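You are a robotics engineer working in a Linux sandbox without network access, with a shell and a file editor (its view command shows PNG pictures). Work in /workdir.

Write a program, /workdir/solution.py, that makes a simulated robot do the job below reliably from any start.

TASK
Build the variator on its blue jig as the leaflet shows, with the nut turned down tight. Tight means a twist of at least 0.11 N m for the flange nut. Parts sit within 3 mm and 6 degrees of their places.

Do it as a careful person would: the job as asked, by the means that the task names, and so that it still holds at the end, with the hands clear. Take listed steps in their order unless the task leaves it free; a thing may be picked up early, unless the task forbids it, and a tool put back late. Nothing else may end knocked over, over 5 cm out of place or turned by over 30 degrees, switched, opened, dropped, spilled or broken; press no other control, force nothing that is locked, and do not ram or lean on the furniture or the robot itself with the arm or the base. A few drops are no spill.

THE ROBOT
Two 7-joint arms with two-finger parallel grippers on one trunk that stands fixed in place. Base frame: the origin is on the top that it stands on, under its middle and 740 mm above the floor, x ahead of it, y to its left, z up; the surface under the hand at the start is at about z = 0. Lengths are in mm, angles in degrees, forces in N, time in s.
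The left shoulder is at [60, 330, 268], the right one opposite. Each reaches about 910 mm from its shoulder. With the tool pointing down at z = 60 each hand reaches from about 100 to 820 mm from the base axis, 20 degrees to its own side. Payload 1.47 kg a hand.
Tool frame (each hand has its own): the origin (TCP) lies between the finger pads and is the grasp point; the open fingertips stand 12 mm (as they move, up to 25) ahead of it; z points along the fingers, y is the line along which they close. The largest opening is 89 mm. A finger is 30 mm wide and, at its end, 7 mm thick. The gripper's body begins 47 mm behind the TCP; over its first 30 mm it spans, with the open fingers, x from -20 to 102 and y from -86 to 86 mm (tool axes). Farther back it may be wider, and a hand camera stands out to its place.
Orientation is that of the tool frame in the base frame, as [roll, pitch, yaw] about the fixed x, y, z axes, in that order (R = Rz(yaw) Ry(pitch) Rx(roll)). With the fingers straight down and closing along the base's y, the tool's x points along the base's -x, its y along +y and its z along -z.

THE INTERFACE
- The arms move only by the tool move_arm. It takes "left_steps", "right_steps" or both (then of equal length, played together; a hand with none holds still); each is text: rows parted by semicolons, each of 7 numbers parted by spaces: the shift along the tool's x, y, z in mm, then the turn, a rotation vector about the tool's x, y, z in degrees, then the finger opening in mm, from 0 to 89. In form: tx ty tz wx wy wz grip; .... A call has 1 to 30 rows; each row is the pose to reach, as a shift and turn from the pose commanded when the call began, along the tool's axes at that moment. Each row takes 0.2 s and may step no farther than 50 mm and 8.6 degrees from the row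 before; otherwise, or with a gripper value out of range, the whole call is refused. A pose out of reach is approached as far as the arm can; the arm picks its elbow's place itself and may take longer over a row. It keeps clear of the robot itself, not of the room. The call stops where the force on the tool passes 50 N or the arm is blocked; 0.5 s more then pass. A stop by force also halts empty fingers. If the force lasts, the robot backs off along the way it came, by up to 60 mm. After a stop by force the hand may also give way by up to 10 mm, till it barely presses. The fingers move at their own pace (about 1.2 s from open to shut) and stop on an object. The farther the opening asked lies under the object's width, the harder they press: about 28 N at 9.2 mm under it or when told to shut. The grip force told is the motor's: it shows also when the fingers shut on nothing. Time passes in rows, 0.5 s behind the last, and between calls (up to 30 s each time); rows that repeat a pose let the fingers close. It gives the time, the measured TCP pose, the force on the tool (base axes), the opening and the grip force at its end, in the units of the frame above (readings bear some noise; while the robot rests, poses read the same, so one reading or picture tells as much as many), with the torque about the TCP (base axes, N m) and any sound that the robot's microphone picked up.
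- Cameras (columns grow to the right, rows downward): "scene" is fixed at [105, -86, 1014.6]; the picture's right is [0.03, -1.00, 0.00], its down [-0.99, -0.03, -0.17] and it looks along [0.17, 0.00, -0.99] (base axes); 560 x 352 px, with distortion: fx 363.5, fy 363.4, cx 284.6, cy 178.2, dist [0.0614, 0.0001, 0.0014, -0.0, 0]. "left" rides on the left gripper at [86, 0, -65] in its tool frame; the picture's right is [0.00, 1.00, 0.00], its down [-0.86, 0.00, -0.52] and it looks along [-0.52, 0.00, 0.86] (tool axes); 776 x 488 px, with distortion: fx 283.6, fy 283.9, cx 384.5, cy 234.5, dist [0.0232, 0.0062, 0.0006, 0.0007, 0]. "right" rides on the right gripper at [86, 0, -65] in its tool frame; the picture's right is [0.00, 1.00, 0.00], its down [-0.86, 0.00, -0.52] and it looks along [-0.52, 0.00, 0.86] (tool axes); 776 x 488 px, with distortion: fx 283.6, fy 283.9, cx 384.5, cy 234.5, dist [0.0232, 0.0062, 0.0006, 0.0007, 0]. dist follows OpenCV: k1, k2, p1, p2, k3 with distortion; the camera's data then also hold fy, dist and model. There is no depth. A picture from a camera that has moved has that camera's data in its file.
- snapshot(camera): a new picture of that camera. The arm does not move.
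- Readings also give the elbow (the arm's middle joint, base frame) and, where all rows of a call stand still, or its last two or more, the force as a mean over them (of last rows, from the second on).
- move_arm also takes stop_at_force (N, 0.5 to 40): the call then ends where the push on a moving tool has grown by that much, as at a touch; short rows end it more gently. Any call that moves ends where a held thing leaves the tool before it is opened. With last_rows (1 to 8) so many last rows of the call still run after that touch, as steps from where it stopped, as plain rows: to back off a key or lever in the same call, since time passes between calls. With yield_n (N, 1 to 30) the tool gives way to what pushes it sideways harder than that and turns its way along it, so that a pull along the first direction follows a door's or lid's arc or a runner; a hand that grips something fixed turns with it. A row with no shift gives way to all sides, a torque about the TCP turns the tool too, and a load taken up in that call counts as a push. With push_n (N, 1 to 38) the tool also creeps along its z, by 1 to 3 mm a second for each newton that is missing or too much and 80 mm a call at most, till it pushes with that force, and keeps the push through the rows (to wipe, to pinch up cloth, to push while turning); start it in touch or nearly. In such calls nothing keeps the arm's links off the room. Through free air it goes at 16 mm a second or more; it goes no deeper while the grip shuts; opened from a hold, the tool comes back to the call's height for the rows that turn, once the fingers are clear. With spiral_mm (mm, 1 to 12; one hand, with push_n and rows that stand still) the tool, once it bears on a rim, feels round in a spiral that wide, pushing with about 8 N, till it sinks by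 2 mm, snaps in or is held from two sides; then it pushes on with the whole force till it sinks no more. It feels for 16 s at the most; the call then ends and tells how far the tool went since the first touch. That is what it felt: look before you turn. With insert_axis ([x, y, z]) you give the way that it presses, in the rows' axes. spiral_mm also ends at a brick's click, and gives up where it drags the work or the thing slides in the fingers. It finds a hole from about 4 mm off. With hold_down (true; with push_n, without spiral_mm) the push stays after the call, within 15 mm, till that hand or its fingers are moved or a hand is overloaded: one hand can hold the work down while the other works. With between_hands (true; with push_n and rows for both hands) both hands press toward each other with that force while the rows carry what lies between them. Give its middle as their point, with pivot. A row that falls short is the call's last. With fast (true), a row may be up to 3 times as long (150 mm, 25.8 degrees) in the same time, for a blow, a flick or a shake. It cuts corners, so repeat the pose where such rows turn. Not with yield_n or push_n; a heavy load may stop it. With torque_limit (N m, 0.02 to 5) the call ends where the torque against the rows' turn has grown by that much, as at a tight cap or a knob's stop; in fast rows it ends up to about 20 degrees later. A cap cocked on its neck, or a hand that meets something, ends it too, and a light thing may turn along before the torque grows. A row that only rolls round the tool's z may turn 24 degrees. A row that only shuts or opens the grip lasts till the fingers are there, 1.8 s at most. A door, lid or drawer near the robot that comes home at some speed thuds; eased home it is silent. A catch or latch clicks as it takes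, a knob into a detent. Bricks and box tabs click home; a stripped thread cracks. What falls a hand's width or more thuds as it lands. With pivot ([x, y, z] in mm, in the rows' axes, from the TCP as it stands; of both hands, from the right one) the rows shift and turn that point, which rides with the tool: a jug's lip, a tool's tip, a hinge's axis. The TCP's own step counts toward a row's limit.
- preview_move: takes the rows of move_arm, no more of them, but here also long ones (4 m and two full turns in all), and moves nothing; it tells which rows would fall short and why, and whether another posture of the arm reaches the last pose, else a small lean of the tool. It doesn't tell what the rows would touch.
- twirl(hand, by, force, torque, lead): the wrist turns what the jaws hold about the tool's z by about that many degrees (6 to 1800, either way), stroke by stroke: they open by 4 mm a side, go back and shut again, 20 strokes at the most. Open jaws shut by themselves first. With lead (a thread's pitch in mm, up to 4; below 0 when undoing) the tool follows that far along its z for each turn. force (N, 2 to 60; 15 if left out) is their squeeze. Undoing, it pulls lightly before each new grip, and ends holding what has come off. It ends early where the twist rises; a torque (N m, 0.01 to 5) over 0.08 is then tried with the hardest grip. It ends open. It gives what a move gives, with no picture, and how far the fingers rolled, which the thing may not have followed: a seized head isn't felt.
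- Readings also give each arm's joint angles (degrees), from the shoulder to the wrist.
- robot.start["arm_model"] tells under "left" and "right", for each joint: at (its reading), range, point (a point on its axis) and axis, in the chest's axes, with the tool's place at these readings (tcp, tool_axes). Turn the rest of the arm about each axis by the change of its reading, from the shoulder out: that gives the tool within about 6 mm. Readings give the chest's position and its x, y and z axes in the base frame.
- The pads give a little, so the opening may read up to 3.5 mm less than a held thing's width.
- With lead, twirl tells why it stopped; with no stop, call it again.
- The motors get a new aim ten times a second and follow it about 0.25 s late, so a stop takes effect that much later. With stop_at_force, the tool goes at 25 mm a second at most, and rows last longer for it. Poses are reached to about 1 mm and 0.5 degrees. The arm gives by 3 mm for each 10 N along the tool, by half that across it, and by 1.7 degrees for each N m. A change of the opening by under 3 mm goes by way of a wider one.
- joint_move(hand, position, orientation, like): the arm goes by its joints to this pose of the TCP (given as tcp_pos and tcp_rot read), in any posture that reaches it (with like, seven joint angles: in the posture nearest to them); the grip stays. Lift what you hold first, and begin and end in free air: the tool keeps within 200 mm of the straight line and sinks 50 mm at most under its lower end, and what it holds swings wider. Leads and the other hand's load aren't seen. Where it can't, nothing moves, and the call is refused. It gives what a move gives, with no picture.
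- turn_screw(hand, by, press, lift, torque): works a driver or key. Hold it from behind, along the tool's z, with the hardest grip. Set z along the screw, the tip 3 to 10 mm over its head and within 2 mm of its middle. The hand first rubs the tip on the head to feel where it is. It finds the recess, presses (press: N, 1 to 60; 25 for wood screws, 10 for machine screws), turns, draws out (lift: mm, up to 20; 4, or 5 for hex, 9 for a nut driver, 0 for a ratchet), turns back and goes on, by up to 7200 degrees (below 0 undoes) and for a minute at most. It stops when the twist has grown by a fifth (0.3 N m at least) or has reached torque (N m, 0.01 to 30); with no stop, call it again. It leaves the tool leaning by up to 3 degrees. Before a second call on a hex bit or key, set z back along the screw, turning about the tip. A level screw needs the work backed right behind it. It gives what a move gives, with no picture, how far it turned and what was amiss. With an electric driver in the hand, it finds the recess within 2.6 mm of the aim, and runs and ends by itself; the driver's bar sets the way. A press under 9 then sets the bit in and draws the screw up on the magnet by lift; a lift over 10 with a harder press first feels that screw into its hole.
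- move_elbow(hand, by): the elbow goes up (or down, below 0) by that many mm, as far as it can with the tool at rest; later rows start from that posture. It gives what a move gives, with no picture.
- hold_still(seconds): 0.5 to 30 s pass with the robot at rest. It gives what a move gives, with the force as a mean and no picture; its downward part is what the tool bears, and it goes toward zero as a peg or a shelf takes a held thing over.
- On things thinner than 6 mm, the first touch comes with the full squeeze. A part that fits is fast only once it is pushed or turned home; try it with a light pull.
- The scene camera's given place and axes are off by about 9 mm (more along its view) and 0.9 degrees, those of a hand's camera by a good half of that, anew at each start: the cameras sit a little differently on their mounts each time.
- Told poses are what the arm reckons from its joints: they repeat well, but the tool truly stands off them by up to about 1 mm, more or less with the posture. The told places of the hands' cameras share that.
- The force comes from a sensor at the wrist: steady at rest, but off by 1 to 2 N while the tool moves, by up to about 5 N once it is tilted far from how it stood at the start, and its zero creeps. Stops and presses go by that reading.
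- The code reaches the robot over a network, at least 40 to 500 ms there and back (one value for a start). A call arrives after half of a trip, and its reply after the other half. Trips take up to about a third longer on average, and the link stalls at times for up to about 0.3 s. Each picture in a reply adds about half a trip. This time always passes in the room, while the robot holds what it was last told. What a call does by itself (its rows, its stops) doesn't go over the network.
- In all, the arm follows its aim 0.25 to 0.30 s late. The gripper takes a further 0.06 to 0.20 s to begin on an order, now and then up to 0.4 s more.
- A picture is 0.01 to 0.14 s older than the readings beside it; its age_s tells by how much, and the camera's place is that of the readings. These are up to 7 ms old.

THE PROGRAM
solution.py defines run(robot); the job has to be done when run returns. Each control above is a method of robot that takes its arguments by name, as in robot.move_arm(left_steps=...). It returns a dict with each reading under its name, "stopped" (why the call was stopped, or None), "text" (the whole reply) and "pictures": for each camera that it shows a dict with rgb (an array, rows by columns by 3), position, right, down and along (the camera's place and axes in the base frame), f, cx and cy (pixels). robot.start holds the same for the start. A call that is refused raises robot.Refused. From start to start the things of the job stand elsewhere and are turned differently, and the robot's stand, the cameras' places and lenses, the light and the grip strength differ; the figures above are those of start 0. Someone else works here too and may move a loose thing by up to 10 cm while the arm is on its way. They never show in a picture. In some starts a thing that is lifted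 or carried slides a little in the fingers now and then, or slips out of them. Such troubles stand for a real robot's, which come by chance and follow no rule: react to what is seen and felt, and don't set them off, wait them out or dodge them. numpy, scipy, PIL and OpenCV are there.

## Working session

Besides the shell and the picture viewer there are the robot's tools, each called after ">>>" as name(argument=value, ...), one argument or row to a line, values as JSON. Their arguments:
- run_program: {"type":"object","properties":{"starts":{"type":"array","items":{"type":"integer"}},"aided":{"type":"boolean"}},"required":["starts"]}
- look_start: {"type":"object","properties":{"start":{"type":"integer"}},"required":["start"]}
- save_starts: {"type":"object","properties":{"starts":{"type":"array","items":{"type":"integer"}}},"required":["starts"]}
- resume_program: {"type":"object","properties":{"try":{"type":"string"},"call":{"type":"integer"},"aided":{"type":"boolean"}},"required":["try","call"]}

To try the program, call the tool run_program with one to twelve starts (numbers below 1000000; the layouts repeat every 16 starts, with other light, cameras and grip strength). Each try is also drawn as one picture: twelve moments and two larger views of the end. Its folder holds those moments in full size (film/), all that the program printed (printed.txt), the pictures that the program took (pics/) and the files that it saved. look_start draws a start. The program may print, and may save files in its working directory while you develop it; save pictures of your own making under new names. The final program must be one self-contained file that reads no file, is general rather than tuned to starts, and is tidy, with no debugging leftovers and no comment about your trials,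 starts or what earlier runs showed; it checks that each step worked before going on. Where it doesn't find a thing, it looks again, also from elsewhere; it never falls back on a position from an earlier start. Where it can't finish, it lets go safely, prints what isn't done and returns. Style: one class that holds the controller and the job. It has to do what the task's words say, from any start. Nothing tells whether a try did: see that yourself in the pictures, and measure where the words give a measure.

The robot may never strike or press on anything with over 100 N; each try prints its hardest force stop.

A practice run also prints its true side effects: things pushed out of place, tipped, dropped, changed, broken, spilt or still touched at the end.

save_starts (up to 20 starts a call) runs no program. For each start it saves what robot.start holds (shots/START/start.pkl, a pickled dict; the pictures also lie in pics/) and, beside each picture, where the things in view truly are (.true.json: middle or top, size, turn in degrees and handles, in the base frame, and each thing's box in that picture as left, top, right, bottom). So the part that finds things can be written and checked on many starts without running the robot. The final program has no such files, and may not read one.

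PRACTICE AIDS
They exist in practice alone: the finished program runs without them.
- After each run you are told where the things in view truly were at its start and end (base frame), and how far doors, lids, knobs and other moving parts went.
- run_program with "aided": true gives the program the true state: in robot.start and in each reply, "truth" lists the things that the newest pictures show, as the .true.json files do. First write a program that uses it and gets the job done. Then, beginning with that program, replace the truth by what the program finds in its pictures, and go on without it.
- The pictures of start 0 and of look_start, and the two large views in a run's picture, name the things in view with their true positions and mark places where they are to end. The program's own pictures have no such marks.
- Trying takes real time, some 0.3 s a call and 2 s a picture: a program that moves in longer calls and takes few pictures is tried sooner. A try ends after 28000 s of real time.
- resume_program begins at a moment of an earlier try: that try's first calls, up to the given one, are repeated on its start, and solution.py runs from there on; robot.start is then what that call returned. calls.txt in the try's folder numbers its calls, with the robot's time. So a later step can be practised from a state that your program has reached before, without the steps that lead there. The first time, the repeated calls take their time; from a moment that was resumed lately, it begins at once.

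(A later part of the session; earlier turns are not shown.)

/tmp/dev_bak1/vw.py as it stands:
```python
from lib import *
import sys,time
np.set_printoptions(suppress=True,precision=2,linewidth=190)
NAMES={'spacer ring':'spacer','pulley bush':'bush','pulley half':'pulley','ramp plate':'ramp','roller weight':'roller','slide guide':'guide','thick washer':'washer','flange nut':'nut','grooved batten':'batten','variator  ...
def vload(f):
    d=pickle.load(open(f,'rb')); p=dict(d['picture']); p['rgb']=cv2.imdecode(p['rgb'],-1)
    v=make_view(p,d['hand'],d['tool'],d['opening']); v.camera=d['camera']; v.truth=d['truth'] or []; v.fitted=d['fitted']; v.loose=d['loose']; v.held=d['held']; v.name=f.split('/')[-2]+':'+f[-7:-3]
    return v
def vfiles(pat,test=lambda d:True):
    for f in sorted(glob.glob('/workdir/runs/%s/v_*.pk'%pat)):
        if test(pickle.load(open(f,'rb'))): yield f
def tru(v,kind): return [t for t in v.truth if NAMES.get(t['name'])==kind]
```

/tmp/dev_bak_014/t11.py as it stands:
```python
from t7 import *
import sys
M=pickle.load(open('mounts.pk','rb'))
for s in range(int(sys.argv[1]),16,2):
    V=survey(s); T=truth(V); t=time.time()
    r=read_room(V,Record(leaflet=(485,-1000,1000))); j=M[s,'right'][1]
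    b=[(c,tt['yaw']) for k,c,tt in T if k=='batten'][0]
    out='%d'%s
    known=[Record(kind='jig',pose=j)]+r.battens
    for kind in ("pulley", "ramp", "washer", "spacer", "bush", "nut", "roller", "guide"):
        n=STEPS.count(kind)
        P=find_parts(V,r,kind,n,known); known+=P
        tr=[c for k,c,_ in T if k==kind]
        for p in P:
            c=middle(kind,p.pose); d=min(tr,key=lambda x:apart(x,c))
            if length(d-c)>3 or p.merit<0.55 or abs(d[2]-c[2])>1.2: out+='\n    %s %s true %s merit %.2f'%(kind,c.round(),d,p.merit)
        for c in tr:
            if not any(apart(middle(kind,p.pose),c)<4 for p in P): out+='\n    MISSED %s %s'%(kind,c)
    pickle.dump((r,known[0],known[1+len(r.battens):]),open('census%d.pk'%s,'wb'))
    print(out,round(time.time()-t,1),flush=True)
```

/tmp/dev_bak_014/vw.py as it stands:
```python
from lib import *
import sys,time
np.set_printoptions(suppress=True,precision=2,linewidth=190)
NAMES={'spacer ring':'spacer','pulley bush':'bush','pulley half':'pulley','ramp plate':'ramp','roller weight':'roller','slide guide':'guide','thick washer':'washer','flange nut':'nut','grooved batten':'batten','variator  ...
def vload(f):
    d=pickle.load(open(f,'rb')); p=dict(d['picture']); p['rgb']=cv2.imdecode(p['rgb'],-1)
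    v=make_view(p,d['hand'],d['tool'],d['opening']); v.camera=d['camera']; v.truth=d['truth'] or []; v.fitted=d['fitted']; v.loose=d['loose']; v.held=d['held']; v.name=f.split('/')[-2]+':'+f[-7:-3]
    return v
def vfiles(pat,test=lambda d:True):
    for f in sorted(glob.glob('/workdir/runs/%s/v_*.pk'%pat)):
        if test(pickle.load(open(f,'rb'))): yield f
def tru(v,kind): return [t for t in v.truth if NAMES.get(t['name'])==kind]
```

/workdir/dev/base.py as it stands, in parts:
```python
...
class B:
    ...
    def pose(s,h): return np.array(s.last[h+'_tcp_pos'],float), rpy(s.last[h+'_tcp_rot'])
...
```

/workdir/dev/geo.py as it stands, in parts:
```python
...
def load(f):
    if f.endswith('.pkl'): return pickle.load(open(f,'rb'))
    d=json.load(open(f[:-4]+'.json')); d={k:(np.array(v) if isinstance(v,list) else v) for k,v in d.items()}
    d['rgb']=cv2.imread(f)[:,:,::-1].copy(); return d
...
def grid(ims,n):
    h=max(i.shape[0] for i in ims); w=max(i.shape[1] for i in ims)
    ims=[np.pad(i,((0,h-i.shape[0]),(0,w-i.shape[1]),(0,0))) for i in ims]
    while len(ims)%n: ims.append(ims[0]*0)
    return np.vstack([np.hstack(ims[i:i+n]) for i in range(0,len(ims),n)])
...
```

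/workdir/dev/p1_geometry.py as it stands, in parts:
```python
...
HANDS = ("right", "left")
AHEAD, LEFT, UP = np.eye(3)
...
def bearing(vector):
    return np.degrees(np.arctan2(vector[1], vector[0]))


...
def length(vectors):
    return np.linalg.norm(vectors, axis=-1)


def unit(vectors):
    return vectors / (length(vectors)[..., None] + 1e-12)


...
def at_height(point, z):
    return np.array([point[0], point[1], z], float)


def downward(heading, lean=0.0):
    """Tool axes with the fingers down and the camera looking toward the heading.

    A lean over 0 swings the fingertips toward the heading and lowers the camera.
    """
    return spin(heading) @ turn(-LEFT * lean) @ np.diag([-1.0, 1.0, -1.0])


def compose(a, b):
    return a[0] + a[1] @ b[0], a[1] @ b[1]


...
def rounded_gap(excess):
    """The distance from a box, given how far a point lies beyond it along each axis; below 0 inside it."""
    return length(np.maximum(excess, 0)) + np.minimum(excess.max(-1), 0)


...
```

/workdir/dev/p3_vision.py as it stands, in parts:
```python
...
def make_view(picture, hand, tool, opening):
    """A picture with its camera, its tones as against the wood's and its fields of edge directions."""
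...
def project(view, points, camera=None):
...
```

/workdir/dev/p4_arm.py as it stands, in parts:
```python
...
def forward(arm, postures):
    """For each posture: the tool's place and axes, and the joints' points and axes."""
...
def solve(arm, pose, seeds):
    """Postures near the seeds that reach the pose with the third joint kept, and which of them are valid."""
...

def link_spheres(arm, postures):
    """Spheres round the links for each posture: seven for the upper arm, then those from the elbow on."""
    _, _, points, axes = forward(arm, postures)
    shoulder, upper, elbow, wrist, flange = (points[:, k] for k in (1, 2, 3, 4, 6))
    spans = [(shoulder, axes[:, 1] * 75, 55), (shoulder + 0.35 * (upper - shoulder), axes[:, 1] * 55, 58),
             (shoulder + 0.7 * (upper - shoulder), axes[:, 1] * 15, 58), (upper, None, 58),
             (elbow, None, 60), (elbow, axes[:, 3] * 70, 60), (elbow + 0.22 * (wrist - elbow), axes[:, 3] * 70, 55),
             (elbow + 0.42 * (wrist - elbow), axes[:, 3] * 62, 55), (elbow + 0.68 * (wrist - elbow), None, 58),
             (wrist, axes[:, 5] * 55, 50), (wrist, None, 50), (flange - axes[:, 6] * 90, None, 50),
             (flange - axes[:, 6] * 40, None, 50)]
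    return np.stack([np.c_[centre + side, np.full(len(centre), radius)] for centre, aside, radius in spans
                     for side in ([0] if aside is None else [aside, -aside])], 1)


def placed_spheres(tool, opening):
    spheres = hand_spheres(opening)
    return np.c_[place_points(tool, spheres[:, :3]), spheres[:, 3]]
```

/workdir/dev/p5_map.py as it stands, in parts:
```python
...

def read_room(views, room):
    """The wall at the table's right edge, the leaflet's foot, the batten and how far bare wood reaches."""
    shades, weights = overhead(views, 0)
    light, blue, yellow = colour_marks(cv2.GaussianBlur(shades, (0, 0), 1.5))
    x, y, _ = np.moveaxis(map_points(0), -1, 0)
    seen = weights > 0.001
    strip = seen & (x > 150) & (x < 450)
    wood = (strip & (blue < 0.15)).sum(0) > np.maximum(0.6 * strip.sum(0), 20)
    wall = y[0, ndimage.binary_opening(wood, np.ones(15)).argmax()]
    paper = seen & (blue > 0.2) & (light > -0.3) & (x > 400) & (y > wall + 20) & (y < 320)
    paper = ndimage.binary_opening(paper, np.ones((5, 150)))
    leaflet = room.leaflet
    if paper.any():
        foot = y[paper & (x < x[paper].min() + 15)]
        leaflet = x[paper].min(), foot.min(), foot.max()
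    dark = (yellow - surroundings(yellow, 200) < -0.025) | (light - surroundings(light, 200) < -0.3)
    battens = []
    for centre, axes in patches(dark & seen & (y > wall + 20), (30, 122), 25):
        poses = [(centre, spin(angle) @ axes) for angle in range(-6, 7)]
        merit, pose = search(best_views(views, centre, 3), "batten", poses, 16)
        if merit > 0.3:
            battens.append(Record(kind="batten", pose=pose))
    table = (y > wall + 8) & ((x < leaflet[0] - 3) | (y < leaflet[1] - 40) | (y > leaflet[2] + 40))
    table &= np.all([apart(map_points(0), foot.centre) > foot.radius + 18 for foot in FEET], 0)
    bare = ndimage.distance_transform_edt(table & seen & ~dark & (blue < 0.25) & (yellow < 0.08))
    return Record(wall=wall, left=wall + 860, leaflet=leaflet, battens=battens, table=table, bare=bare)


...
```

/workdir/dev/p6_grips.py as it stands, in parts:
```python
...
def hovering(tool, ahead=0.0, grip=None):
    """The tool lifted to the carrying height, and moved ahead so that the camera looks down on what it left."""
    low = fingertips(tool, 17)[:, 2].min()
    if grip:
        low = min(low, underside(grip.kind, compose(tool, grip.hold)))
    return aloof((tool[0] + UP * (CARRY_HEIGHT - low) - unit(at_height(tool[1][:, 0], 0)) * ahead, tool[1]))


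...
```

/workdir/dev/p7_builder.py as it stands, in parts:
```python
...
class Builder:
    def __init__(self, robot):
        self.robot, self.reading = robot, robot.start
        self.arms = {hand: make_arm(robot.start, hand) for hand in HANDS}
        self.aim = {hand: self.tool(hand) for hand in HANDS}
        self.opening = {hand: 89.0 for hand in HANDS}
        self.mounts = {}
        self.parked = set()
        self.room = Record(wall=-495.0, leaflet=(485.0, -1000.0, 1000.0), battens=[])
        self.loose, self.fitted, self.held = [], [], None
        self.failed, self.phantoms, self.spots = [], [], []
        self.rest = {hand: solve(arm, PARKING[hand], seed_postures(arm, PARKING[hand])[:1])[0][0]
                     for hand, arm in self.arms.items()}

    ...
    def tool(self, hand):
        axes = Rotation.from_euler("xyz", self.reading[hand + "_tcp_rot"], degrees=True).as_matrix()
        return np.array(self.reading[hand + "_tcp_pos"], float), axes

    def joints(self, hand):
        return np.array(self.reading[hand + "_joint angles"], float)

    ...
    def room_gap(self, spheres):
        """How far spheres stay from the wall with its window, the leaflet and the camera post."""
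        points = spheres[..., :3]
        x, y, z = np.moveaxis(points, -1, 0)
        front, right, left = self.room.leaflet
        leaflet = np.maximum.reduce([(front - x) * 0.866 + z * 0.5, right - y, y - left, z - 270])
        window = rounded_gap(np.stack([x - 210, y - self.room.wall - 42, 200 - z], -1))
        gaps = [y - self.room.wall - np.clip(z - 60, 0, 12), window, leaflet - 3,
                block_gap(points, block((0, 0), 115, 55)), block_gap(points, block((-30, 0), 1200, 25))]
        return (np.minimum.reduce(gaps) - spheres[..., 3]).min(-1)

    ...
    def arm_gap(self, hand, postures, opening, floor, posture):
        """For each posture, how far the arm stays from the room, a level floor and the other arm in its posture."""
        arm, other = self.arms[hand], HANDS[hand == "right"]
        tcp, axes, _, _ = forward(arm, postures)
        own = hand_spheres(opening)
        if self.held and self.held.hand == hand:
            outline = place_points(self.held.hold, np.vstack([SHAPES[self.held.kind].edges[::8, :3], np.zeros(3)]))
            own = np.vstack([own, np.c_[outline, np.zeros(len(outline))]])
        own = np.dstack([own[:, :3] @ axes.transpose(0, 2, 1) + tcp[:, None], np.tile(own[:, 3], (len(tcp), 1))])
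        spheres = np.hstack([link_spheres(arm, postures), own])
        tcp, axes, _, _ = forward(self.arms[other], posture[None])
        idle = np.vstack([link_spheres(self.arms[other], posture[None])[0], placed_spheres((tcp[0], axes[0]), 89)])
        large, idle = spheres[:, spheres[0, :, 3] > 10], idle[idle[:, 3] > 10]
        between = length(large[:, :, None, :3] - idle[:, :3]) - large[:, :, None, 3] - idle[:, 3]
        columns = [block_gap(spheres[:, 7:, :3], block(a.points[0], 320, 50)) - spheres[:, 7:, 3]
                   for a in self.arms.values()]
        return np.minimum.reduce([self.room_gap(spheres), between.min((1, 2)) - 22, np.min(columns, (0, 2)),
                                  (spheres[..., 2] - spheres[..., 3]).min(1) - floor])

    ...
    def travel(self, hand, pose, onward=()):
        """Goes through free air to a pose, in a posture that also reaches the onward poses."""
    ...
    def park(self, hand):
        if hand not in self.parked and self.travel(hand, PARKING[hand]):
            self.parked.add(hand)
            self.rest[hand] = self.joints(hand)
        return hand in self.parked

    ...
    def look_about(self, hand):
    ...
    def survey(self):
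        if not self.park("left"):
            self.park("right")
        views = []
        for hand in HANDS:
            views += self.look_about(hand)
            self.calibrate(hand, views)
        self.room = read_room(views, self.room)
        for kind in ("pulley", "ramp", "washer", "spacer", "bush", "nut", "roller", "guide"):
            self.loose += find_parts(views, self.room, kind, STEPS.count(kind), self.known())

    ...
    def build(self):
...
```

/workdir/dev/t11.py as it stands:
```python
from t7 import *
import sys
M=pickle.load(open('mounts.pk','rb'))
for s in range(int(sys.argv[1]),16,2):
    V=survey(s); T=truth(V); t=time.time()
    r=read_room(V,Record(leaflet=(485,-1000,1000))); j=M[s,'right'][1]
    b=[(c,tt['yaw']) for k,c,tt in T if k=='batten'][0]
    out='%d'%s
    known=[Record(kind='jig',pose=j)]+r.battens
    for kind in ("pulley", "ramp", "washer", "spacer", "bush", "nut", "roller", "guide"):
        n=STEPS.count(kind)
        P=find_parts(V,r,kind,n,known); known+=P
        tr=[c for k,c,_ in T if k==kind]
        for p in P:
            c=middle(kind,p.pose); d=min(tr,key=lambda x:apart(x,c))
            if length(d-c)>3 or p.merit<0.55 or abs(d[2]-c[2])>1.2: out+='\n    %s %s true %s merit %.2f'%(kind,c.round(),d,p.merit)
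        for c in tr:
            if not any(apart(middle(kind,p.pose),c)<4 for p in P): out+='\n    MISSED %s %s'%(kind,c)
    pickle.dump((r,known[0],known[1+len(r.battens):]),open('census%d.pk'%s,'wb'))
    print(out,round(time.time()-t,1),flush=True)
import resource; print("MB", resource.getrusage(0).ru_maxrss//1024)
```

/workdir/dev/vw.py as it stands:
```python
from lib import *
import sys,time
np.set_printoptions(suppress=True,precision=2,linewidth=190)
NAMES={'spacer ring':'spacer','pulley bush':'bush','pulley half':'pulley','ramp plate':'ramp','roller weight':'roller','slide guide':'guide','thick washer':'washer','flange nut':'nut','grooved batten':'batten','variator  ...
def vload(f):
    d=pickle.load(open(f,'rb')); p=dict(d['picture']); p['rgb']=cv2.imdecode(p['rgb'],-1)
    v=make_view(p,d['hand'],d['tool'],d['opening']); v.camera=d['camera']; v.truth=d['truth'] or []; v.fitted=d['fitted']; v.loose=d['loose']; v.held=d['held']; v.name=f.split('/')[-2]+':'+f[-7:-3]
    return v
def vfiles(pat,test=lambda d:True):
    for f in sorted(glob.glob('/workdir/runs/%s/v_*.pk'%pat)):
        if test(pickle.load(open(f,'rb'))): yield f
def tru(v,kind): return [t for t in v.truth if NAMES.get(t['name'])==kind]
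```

```bash
cd /workdir/runs; for s in 6 9 18; do cut -c1-200 021_start$s/log.txt | head -9; done; cd ../dev; python - <<'E'
from vw import *
for s in range(16):
    d=pickle.load(open(f'/workdir/shots/{s}/start.pkl','rb')); r,jig,L=pickle.load(open('census%d.pk'%s,'rb'))
    b=Builder(Record(start=d)); S=link_spheres(b.arms['right'],b.joints('right')[None])[0]
    print(s,r.wall,'minY',(S[:,1]-S[:,3]).min().round(),b.joints('right').round(),b.tool('right')[0].round(),b.tool('left')[0].round())
E
```

```text
1 3s jm left [-15 -39 0 134 0 85 -15] [-14 -40 -0 134 -0 85 -14] None
2 5s jm right [-34 -51 40 153 16 70 79] [-33 -50 39 153 15 70 80] None
3 5s no way right [363.75 -220.00 214.96] 0
3 5s no way right [330.00 -83.75 214.96] 3
3 5s no way right [235.24 -181.50 214.96] 0
3 5s no way right [250.50 -96.50 135.00] 0
3 5s no way right [250.50 -96.50 135.00] 0
3 5s no way right [250.50 -96.50 135.00] 0
4 9s jm right [-63 -39 40 115 24 96 -27] [-64 -39 40 115 24 96 -28] None
1 3s jm left [-15 -39 0 134 -0 85 -15] [-14 -39 -0 134 -0 85 -14] None
2 7s jm right [11 -38 5 137 2 75 -36] [12 -38 4 137 1 75 -35] None
3 10s jm right [-34 -51 40 153 16 70 79] [-33 -50 39 153 15 70 80] None
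4 10s no way right [363.75 -220.00 214.96] 0
4 10s no way right [330.00 -83.75 214.96] 3
4 10s no way right [235.24 -181.50 214.96] 0
4 10s no way right [303.00 -67.50 135.00] 2
4 10s no way right [303.00 -67.50 135.00] 2
4 10s no way right [303.00 -67.50 135.00] 2
1 4s jm left [-15 -39 0 134 0 85 -15] [-14 -40 -0 134 -0 85 -14] None
2 7s jm right [6 -38 14 139 5 75 -33] [8 -38 13 139 5 75 -32] None
3 10s jm right [-34 -51 40 153 16 70 79] [-34 -51 40 152 16 70 79] None
4 10s no way right [363.75 -220.00 214.96] 0
4 10s no way right [330.00 -83.75 214.96] 3
4 10s no way right [235.24 -181.50 214.96] 0
4 10s no way right [305.50 -68.50 135.00] 2
4 10s no way right [305.50 -68.50 135.00] 2
4 10s no way right [305.50 -68.50 135.00] 2
0 -637.0 minY -635.0 [  70.  -50.  -40.  130.  -30.   93. -139.] [ 363. -288.  323.] [547.   9. 275.]
1 -637.0 minY -464.0 [-66. -30.  44. 127.  21.  76. 150.] [ 429. -404.  284.] [317.  49. 380.]
2 -540.0 minY -527.0 [  47.  -29.  -14.  121.   -7.   88. -145.] [ 351. -174.  363.] [358. 158. 377.]
3 -542.0 minY -529.0 [  39.  -33.   -9.  125.   -5.   88. -149.] [ 338. -198.  360.] [376. 110. 351.]
4 -543.0 minY -522.0 [  47.  -28.  -13.  122.   -6.   85. -144.] [ 355. -165.  351.] [377. 106. 352.]
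5 -640.0 minY -536.0 [-66. -22.  36. 121.  13.  77. 145.] [ 421. -484.  307.] [462. -14. 292.]
6 -590.0 minY -530.0 [-66. -21.  38. 122.  13.  75. 147.] [ 428. -477.  294.] [462.  31. 372.]
7 -494.0 minY -427.0 [-56. -27.  44. 125.  19.  75. 160.] [ 445. -350.  285.] [380.  92. 366.]
8 -542.0 minY -530.0 [  32.  -33.  -16.  126.   -9.   86. -161.] [ 371. -277.  346.] [463.  13. 313.]
9 -538.0 minY -530.0 [  55.  -24.  -30.  122.  -12.   80. -150.] [ 413. -209.  320.] [426. 182. 281.]
10 -539.0 minY -520.0 [  60.  -21.  -33.  123.  -12.   75. -148.] [ 423. -188.  296.] [377. 107. 349.]
11 -540.0 minY -518.0 [  36.  -23.  -27.  130.  -11.   71. -166.] [ 433. -301.  271.] [374. 115. 331.]
12 -540.0 minY -475.0 [-61. -21.  42. 115.  14.  81. 157.] [ 456. -406.  332.] [320.  25. 380.]
13 -491.0 minY -481.0 [  22.  -27.    5.  122.    2.   85. -153.] [ 355. -165.  351.] [366. 140. 374.]
14 -540.0 minY -530.0 [  47.  -30.  -14.  120.   -7.   89. -145.] [ 348. -179.  371.] [371. 126. 328.]
15 -541.0 minY -486.0 [-64. -40.  33. 135.  21.  81. 139.] [ 358. -436.  292.] [463. -16. 279.]
```

```bash
cd /workdir/dev; python - <<'E'
def sub(f,*pairs):
    s=open(f).read()
    for a,b in zip(pairs[::2],pairs[1::2]):
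        assert s.count(a)==1,(f,a,s.count(a)); s=s.replace(a,b)
    open(f,'w').write(s)
sub('p7_builder.py','''        window = rounded_gap(np.stack([x - 210, y - self.room.wall - 42, 200 - z], -1))
        gaps = [y - self.room.wall - np.clip(z - 60, 0, 12), window, leaflet - 3,
''','''        jamb, out = x - self.room.jamb, y - self.room.wall - 38
        gaps = [y - self.room.wall - np.clip(z - 60, 0, 12), leaflet - 3,
                rounded_gap(np.stack([abs(jamb) - 33, out, 205 - z], -1)),
                rounded_gap(np.stack([jamb, out, abs(z - 238) - 33], -1)),
''','"""How far spheres stay from the wall with its window, the leaflet and the camera post."""','"""How far spheres stay from the wall, the leaflet, the window\'s jamb and sill, and the camera post."""',
'Record(wall=-495.0, leaflet','Record(wall=-490.0, jamb=120.0, leaflet',
'self.room = read_room(views, self.room)','self.room = read_room(views, self.room, self.fitted[0].pose[0])')
sub('p5_map.py','def read_room(views, room):','def read_room(views, room, jig):','Record(wall=wall, left=wall + 860,','Record(wall=wall, jamb=jig[0] - 130, left=wall + 860,')
sub('t11.py',"r=read_room(V,Record(leaflet=(485,-1000,1000))); j=M[s,'right'][1]","j=M[s,'right'][1]; r=read_room(V,Record(leaflet=(485,-1000,1000)),j[0])")
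E
cat > dry.py <<'E'
# kinematic dry run of the whole job
from vw import *
class Dry(Builder):
    def note(s,*a,**k):
        if a[0] in ('no way','OUT OF REACH') or (a[0]=='PLAN' and (a[2]=='table_goals' or a[4]>35)): s.out.append(' '.join(str(np.round(x).astype(int)) if not isinstance(x,str) else x for x in a))
    def checkpoint(s): pass
    def setq(s,hand,q):
        tcp,ax,_,_=forward(s.arms[hand],q[None]); s.reading=dict(s.reading); s.reading[hand+'_joint angles']=q
        s.reading[hand+'_tcp_pos']=tcp[0]; s.reading[hand+'_tcp_rot']=Rotation.from_matrix(ax[0]).as_euler('xyz',degrees=True); s.calls+=1
    def swing(s,hand,posture,pose=None):
        s.setq(hand,posture); s.parked.discard(hand); s.aim[hand]=s.tool(hand); return True
    def move(s,hand,pose=None,opening=None,**k):
        if opening is not None: s.opening[hand]=opening; s.reading[hand+'_grip_width']=max(opening,0)
        if pose:
            q,ok=solve(s.arms[hand],pose,s.joints(hand)[None]); s.setq(hand,q[0]); s.aim[hand]=pose
            g=s.arm_gap(hand,q,max(20,s.opening[hand]),-100,s.joints(HANDS[hand=='right']))[0]
            if not ok[0] or g<-3: s.out.append('move %s %s ok %d gap %.0f'%(hand,pose[0].round(),ok[0],g))
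        return True
    def look(s,hand): return Record(hand=hand)
    def sight(s,*a): return True
    def is_holding(s): return True
    def tighten(s,hand): return True
    def line_up(s,goal): return [goal.tool]
    def seek(s,*a): raise RuntimeError('seek')
    def is_seated(s,hand,kind,goal):
        s.move(hand, hovering(s.aim[hand], 50 * (kind != "roller")), opening=70)
        s.fitted.append(Record(kind=kind,pose=compose(goal.base.pose,goal.place))); return True
    def survey(s):
        r,jig,L=s.census; r.jamb=jig.pose[0][0]-130
        if not s.park('left'): s.park('right')
        for hand in HANDS:
            n=len(s.look_about(hand)); reach=bearing(jig.pose[0]-s.arms[hand].points[0])
            m=sum(s.travel(hand,(at_height(jig.pose[0],135),downward(reach+a))) for a in (60,180,300))
            if n+m<7: s.out.append('%s views %d+%d'%(hand,n,m))
        s.room,s.fitted,s.loose=r,[jig],L
for n in map(int,sys.argv[1:]):
    b=Dry(Record(start=pickle.load(open(f'/workdir/shots/{n}/start.pkl','rb')),Refused=KeyError)); b.out=[]; b.calls=0; b.census=pickle.load(open('census%d.pk'%n,'rb')); t=time.time()
    print(n,end=' '); b.build(); print('   calls',b.calls,'%.0fs'%(time.time()-t),*b.out,sep='\n      ' if b.out else ' ',flush=True)
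E
cat > dry.sh <<'E'
export OMP_NUM_THREADS=1; python dry.py 0 2 4 6 8 10 12 14 > o0.txt 2>&1 & python dry.py 1 3 5 7 9 11 13 15 > o1.txt 2>&1; wait; cat o0.txt o1.txt | sed 's/The variator is built and its nut is tight./ok/' | tr -s ' ' | tr '\n' ';' | sed -E 's/;([0-9]+ (ok|Stop))/\n\1/g'
E
bash dry.sh
```

```text
0 ok; calls; 231; 11s; no way right [ 364 -220 215] 0; no way right [330 -84 215] 3; no way right [ 235 -182 215] 0; right views 1+3; no way left [ 128 -166 120] 0
2 ok; calls; 248; 13s; no way right [ 364 -220 215] 0; no way right [330 -84 215] 3; no way right [ 235 -182 215] 0; no way right [299 -46 135] 3; no way right [299 -46 135] 3; no way right [299 -46 135] 3; right views 1+0; PLAN roller table_goals left 7 [343 1 47] 147 -10; no way right [105 133 120] 0
4 ok; calls; 243; 12s; no way right [ 364 -220 215] 0; no way right [330 -84 215] 3; no way right [ 235 -182 215] 0; no way right [299 -46 135] 3; no way right [299 -46 135] 3; no way right [299 -46 135] 3; right views 1+0; PLAN roller table_goals left 22 [260 -23 42] 9 15; no way left [ 168 -201 120] 0
6 ok; calls; 271; 15s; no way right [ 364 -220 215] 0; no way right [330 -84 215] 3; no way right [ 235 -182 215] 0; no way right [250 -94 135] 1; no way right [250 -94 135] 1; no way right [250 -94 135] 1; right views 1+0; PLAN roller table_goals left 10 [ 232 -150 47] 41 -25; no way right [ 75 -2 120] 0; PLAN pulley table_goals left 41 [ 87 187 45] -129 -30; no way right [ 48 -2 120] 0; PLAN nut table_goals right 25 [ 152 -251 33] -151 30
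8 ok; calls; 235; 11s; no way right [ 364 -220 215] 0; no way right [330 -84 215] 3; no way right [ 235 -182 215] 0; no way right [300 -46 135] 3; no way right [300 -46 135] 3; no way right [300 -46 135] 3; right views 1+0; PLAN roller seat_goals right 44 [ 43 -150 39] 91 -25; PLAN roller seat_goals left 68 [ 55 -103 37] 58 0; no way left [ 87 -53 120] 0; no way left [ 71 -78 120] 0
10 ok; calls; 224; 12s; no way right [ 364 -220 215] 0; no way right [330 -84 215] 3; no way right [ 235 -182 215] 0; no way right [299 -45 135] 3; no way right [299 -45 135] 3; no way right [299 -45 135] 3; right views 1+0
12 ok; calls; 253; 14s; no way right [ 364 -220 215] 0; no way right [330 -84 215] 3; no way right [ 235 -182 215] 0; no way right [301 -46 135] 3; no way right [301 -46 135] 3; no way right [301 -46 135] 3; right views 1+0; PLAN roller table_goals left 28 [319 -19 35] 53 0; PLAN guide table_goals right 24 [ 189 -336 32] -154 30
14 ok; calls; 259; 20s; no way right [ 364 -220 215] 0; no way right [330 -84 215] 3; no way right [ 235 -182 215] 0; no way right [300 -44 135] 3; no way right [300 -44 135] 3; no way right [300 -44 135] 3; right views 1+0; PLAN roller table_goals right 24 [324 -27 35] -135 0; PLAN pulley table_goals left 40 [119 168 44] -25 -15; PLAN roller seat_goals right 38 [ 203 -300 37] -50 -40
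1 ok; calls; 320; 19s; no way right [ 364 -220 215] 0; no way right [330 -84 215] 3; no way right [ 235 -182 215] 0; right views 1+3; PLAN roller table_goals left 8 [288 -94 47] 63 -25; PLAN spacer table_goals right 27 [ 196 -293 30] 165 30; PLAN roller table_goals right 38 [ 473 -433 30] 150 10; PLAN guide table_goals right 11 [ 164 -168 32] -112 20; PLAN nut table_goals right 107 [ 138 -406 26] -43 -70
3 ok; calls; 232; 13s; no way right [ 364 -220 215] 0; no way right [330 -84 215] 3; no way right [ 235 -182 215] 0; no way right [300 -46 135] 3; no way right [300 -46 135] 3; no way right [300 -46 135] 3; right views 1+0; PLAN roller table_goals left 10 [334 -39 47] -179 -10
5 ok; calls; 246; 12s; no way right [ 364 -220 215] 0; no way right [330 -84 215] 3; no way right [ 235 -182 215] 0; right views 1+3; no way right [ 79 60 120] 0; no way right [ 97 84 120] 0; PLAN roller seat_goals left 44 [ 234 -212 37] -7 0; PLAN guide table_goals left 13 [ 214 -136 37] -17 0
7 Stopped: seek. Not done: roller, ramp, guide, guide, guide, washer, nut.; calls; 145; 12s; no way right [ 364 -220 215] 0; no way right [330 -84 215] 3; no way right [ 235 -182 215] 0; no way right [249 5 135] 4; no way right [249 5 135] 4; no way right [249 5 135] 4; right views 1+0; PLAN roller table_goals left 8 [279 -33 47] 101 -10; PLAN roller table_goals right 46 [ 192 -286 27] 76 -60; no way right [ 192 -286 121] 2; OUT OF REACH roller
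9 ok; calls; 257; 13s; no way right [ 364 -220 215] 0; no way right [330 -84 215] 3; no way right [ 235 -182 215] 0; no way right [299 -44 135] 3; no way right [299 -44 135] 3; no way right [299 -44 135] 3; right views 1+0; PLAN roller table_goals left 8 [ 205 -148 45] 59 -25; PLAN guide table_goals right 29 [ 170 -352 32] 168 30
11 ok; calls; 222; 12s; no way right [ 364 -220 215] 0; no way right [330 -84 215] 3; no way right [ 235 -182 215] 0; no way right [300 -44 135] 3; no way right [300 -44 135] 3; no way right [300 -44 135] 3; right views 1+0; PLAN roller seat_goals left 42 [ 140 -204 34] 54 -55
13 Stopped: the nut does not get to its place. Not done: nut.; calls; 349; 314s; no way right [ 330 -324 215] 1; no way right [ 364 -220 215] 0; no way right [ 235 -182 215] 0; right views 1+3; no way right [ 400 -340 380] 2; PLAN bush table_goals left 18 [127 156 49] 105 10; no way right [149 87 121] 4; no way right [174 105 121] 4; no way right [198 123 121] 4; move left [194. -82. 132.] ok 0 gap 31; PLAN guide table_goals left 37 [ 72 -151 31] 84 -15; no way left [ 78 -91 124] 0; no way left [ 75 -121 124] 0; no way left [ 72 -151 124] 1; PLAN guide table_goals left 37 [ 70 -170 35] -96 20; no way right [ 432 -341 120] 0; no way right [ 458 -327 120] 0; no way right [ 485 -314 120] 1; no way right [ 434 -282 120] 0; no way right [ 459 -298 120] 0; no way right [ 485 -314 120] 1; no way right [ 487 -254 120] 1; no way right [ 486 -284 120] 1; no way right [ 485 -314 120] 1; no way right [ 482 -373 120] 0; no way right [ 484 -343 120] 0; no way right [ 485 -314 120] 1; no way right [ 538 -286 120] 1; no way right [ 511 -300 120] 1; no way right [ 485 -314 120] 1; PLAN nut table_goals right 30 [ 484 -313 33] 148 20; no way right [ 484 -313 124] 2; PLAN nut table_goals right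 31 [ 481 -316 33] -152 20; no way right [ 481 -316 124] 2; PLAN nut table_goals right 42 [ 485 -314 33] 88 -30; no way right [ 485 -314 125] 3; PLAN nut table_goals right 42 [ 485 -315 33] -92 20; no way right [223 204 128] 4; no way right [374 54 128] 4; no way right [373 54 128] 5; no way right [293 244 128] 5; no way right [374 55 128] 3; no way right [224 204 128] 5; PLAN nut table_goals right 38 [ 485 -312 31] 88 20; no way right [ 485 -312 124] 1; PLAN nut table_goals right 39 [ 492 -318 27] -32 0; no way right [ 543 -350 121] 1; no way right [ 518 -334 121] 1; no way right [ 492 -318 121] 1; PLAN nut table_goals right 35 [ 484 -316 30] 73 -15; no way right [ 502 -259 124] 3; no way right [334 14 127] 4; no way right [356 36 127] 4; no way right [377 57 127] 4; no way right [254 204 127] 4; no way right [276 226 127] 4; no way right [297 247 127] 4; no way right [318 55 127] 4; no way right [348 55 127] 4; no way right [378 54 127] 4; no way right [334 95 127] 4; no way right [356 73 127] 4; no way right [377 52 127] 4; no way right [238 244 127] 0; no way right [268 244 127] 4; no way right [298 244 127] 4; no way right [184 164 127] 4; no way right [206 186 127] 4; no way right [227 207 127] 4; no way right [ 502 -259 127] 3; PLAN nut table_goals right 27 [ 484 -316 28] 73 -15; no way right [ 502 -259 124] 3; no way right [334 14 127] 4; no way right [356 36 127] 4; no way right [377 57 127] 4; no way right [254 204 127] 4; no way right [276 226 127] 4; no way right [297 247 127] 4; no way right [318 55 127] 4; no way right [348 55 127] 4; no way right [378 54 127] 4; no way right [334 95 127] 4; no way right [356 73 127] 4; no way right [377 52 127] 4; no way right [238 244 127] 0; no way right [268 244 127] 4; no way right [298 244 127] 4; no way right [184 164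 127] 4; no way right [206 186 127] 4; no way right [227 207 127] 4; no way right [ 502 -259 127] 3; PLAN nut table_goals right 27 [ 484 -316 26] 73 -15; no way right [ 502 -259 124] 3; no way right [334 14 127] 4; no way right [356 36 127] 4; no way right [377 57 127] 4; no way right [254 204 127] 4; no way right [276 226 127] 4; no way right [297 247 127] 4; no way right [318 55 127] 4; no way right [348 55 127] 4; no way right [378 54 127] 4; no way right [334 95 127] 4; no way right [356 73 127] 4; no way right [377 52 127] 4; no way right [238 244 127] 0; no way right [268 244 127] 4; no way right [298 244 127] 4; no way right [184 164 127] 4; no way right [206 186 127] 4; no way right [227 207 127] 4; no way right [ 502 -259 127] 3; PLAN nut table_goals right 27 [ 484 -316 24] 73 -15; no way right [ 502 -259 124] 3; no way right [334 14 127] 4; no way right [356 36 127] 4; no way right [377 57 127] 4; no way right [254 204 127] 4; no way right [276 226 127] 4; no way right [297 247 127] 4; no way right [318 55 127] 4; no way right [348 55 127] 4; no way right [378 54 127] 4; no way right [334 95 127] 4; no way right [356 73 127] 4; no way right [377 52 127] 4; no way right [238 244 127] 0; no way right [268 244 127] 4; no way right [298 244 127] 4; no way right [184 164 127] 4; no way right [206 186 127] 4; no way right [227 207 127] 4; no way right [ 502 -259 127] 3; PLAN nut table_goals right 20 [ 497 -311 19] -167 0; no way right [ 438 -324 120] 0; no way right [ 468 -317 120] 0; no way right [341 21 124] 4; no way right [362 42 124] 4; no way right [383 63 124] 4; no way right [327 55 124] 4; no way right [357 55 124] 4; no way right [387 54 124] 4; no way right [177 204 124] 0; no way right [207 204 124] 3; no way right [237 204 124] 3; no way right [341 88 124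] 4; no way right [362 67 124] 4; no way right [383 46 124] 4; no way right [191 171 124] 3; no way right [212 192 124] 3; no way right [233 213 124] 3; no way right [247 244 124] 4; no way right [277 244 124] 4; no way right [307 244 124] 4; no way right [ 438 -324 124] 0; no way right [ 468 -317 124] 0
15 ok; calls; 266; 15s; no way right [ 364 -220 215] 0; no way right [330 -84 215] 3; no way right [ 235 -182 215] 0; no way right [299 -45 135] 3; no way right [299 -45 135] 3; no way right [299 -45 135] 3; right views 1+0; no way left [102 -64 120] 0; PLAN roller table_goals right 46 [ 318 -217 27] -150 0; PLAN washer table_goals right 30 [ 93 -198 30] -135 30;
```

```bash
cd /workdir/dev; grep " jm " ../runs/015_start13/log.txt | cut -c1-100; cat > t21.py <<'E'
from vw import *
import re
st=pickle.load(open('/workdir/runs/014_start13/state_40.pk','rb')); arm=st['arms']['right']
Q={int(l.split()[0]):np.array(re.findall(r'\[([^\]]*)\]',l)[1].split(),float) for l in open('/workdir/runs/015_start13/log.txt') if ' jm right' in l}
ims=[]
def draw(im,v,S,k=1):
    for s in S:
        d=s[:3]-v.camera[0]; L=length(d)
        if L<s[3]*1.6 or d@v.camera[1][:,2]<30: continue
        a=unit(np.cross(d,UP)); b=unit(np.cross(d,a)); t=np.linspace(0,6.283,50)[:,None]; r=s[3]*L/np.sqrt(L*L-s[3]**2)
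        cv2.polylines(im,[np.int32(project(v,s[:3]+r*(a*np.cos(t)+b*np.sin(t)))*k)],True,(0,0,255),1,cv2.LINE_AA)
for f in list(vfiles('015_start13'))[1::2]:
    d=pickle.load(open(f,'rb')); im=cv2.imdecode(d['picture']['rgb'],-1)[:,:,::-1].copy(); v=vload(f)
    draw(im,v,link_spheres(arm,Q[int(f[-7:-3])-1][None])[0]); ims.append(im)
for s in (1,9,4,7):
    d=pickle.load(open(f'/workdir/shots/{s}/start.pkl','rb')); p=d['pictures']['scene']; v=make_view(p,None,None,0); b=Builder(Record(start=d))
    im=cv2.resize(np.ascontiguousarray(p['rgb'][:,:,::-1]),(776,488))
    for h in HANDS: draw(im,v,link_spheres(b.arms[h],b.joints(h)[None])[0],776/560)
    ims.append(im)
cv2.imwrite('a.png',grid(ims,2))
print(arm.axes.round(2),arm.points.round(),arm.at,arm.limits)
E
python t21.py
```

```text
41 96s jm left [-15 -39 0 134 0 85 -15] [-14 -39 -0 134 -0 85 -14] None
42 98s jm right [47 14 -20 71 -27 138 -43] [45 14 -17 71 -27 138 -42] None
44 99s jm right [36 10 -20 62 -21 156 -31] [39 10 -24 62 -20 155 -32] None
46 101s jm right [53 -6 0 94 -29 135 -40] [57 -6 -4 94 -30 135 -39] None
48 103s jm right [23 43 -40 27 -19 163 -56] [22 44 -39 24 -20 164 -56] None
[[ 0.    0.    1.  ]
 [-0.38  0.93  0.  ]
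 [-0.42 -0.17  0.89]
 [-0.45  0.89 -0.04]
 [ 0.89  0.45 -0.09]
 [-0.45  0.89  0.  ]
 [-0.   -0.   -1.  ]] [[  60. -330.  268.]
 [  60. -330.  268.]
 [ -64. -381.  529.]
 [ -22. -359.  552.]
 [ 287. -199.  598.]
 [ 287. -199.  598.]
 [ 355. -165.  501.]] [  22.21  -27.18    5.26  122.4     2.42   84.7  -153.37] [[-175. -116. -175.   -3. -175.  -95. -175.]
 [ 175.  118.  175.  181.  175.  178.  175.]]
```

View /workdir/dev/a.png

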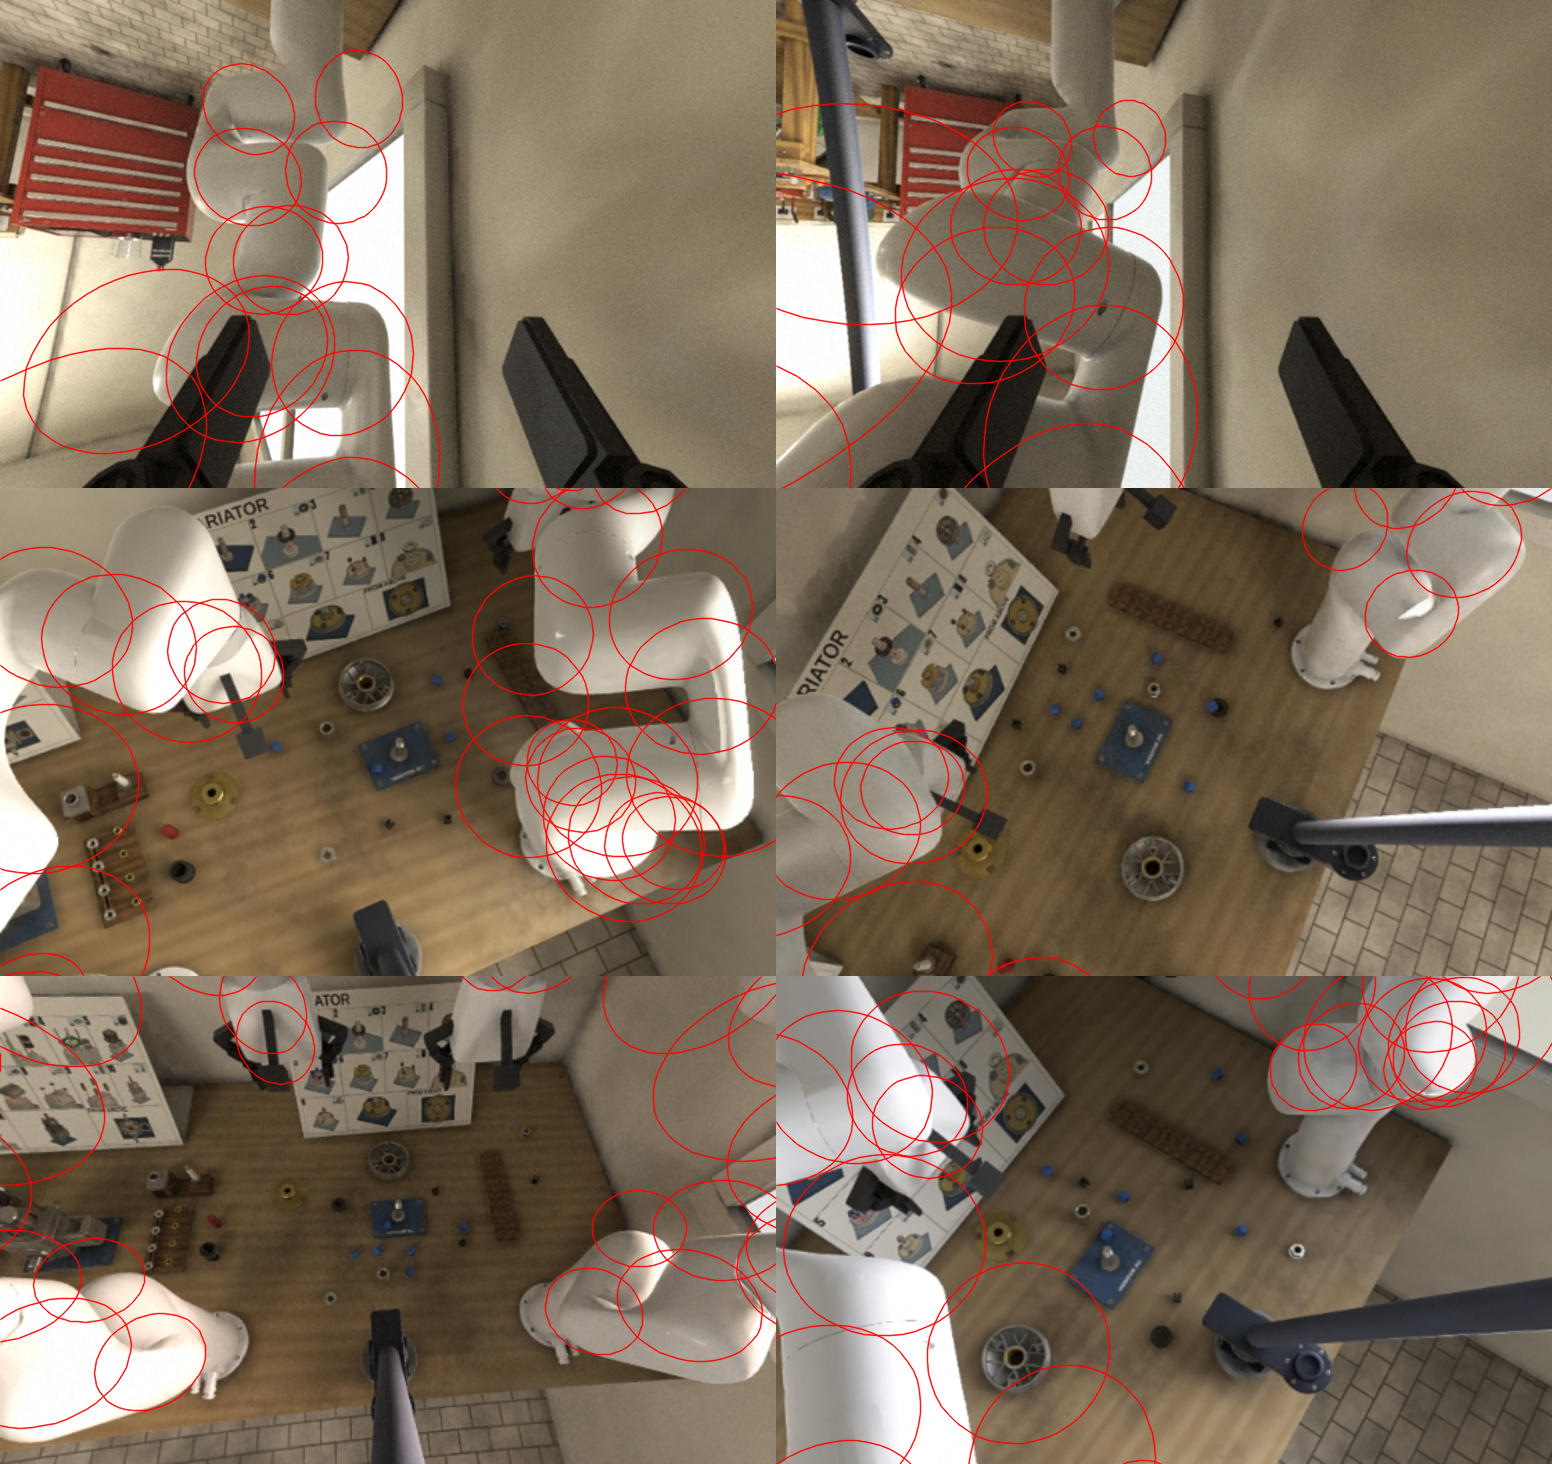

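```bash
cd /workdir/dev; python - <<'E'
s=open('p4_arm.py').read()
old=s[s.index('def link_spheres'):s.index('def placed_spheres')]
new='''def link_spheres(arm, postures):
    """Spheres round the links for each posture: five for the upper arm, then those from the elbow on."""
    _, _, points, axes = forward(arm, postures)
    shoulder, upper, elbow, wrist, flange = (points[:, k] for k in (1, 2, 3, 4, 6))
    links = ((shoulder, upper, axes[:, 1], ((0, 0, 50), (0, 78, 56), (0.35, 68, 60), (0.7, 10, 56), (1, 0, 56))),
             (elbow, wrist, axes[:, 3], ((0, 0, 58), (0, -70, 60), (0.22, -70, 55), (0.45, -66, 58), (0.45, 0, 56),
                                         (0.72, 0, 54))),
             (wrist, flange - axes[:, 6] * 97, axes[:, 5], ((0, 0, 52), (0, 62, 54), (1, 62, 54), (1, 0, 52))),
             (flange - axes[:, 6] * 45, flange, axes[:, 5], ((0, 0, 48),)))
    return np.stack([np.c_[start + along * (end - start) + aside * axis, np.full(len(start), radius)]
                     for start, end, axis, spheres in links for along, aside, radius in spheres], 1)


'''
open('p4_arm.py','w').write(s.replace(old,new))
s=open('p7_builder.py').read(); open('p7_builder.py','w').write(s.replace('spheres[:, 7:,','spheres[:, 5:,'))
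s=open('t21.py').read(); s=s.replace("list(vfiles('015_start13'))[1::2]","[]").replace("(1,9,4,7)","(1,9,13,7,5,0)").replace("print(arm","#")
open('t21.py','w').write(s)
E
python t21.py
```

```text
(no output)
```

View /workdir/dev/a.png

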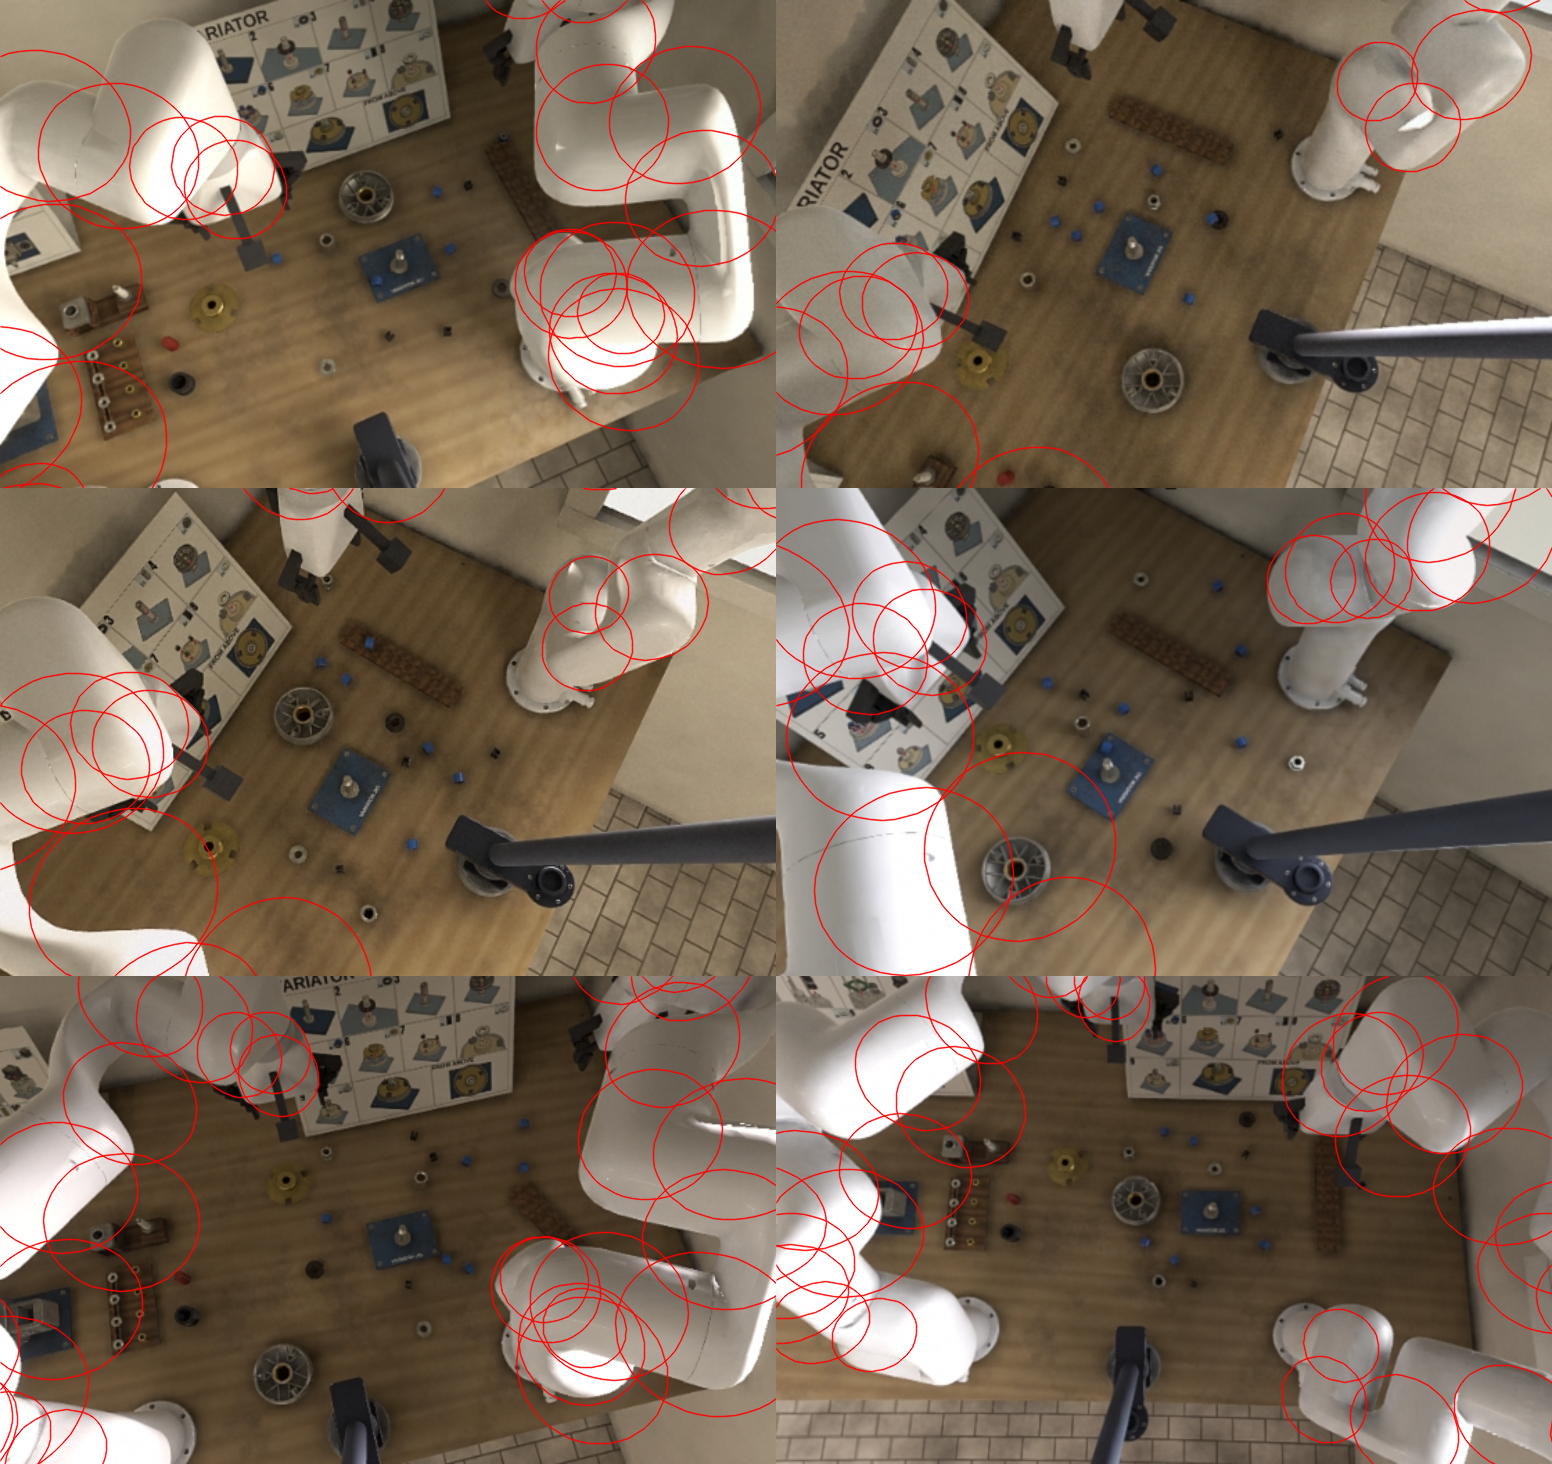

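```bash
cd /workdir/dev; python - <<'E'
s=open('p4_arm.py').read()
s=s.replace('''    links = ((shoulder''','''    side = np.sign(arm.axes[0, 2])  # the arms are mirror images
    links = ((shoulder''').replace('aside * axis,','side * aside * axis,')
open('p4_arm.py','w').write(s)
s=open('t21.py').read(); s=s.replace("(1,9,13,7,5,0)","(1,13,7,5)")
open('t21.py','w').write(s)
E
python t21.py
```

```text
(no output)
```

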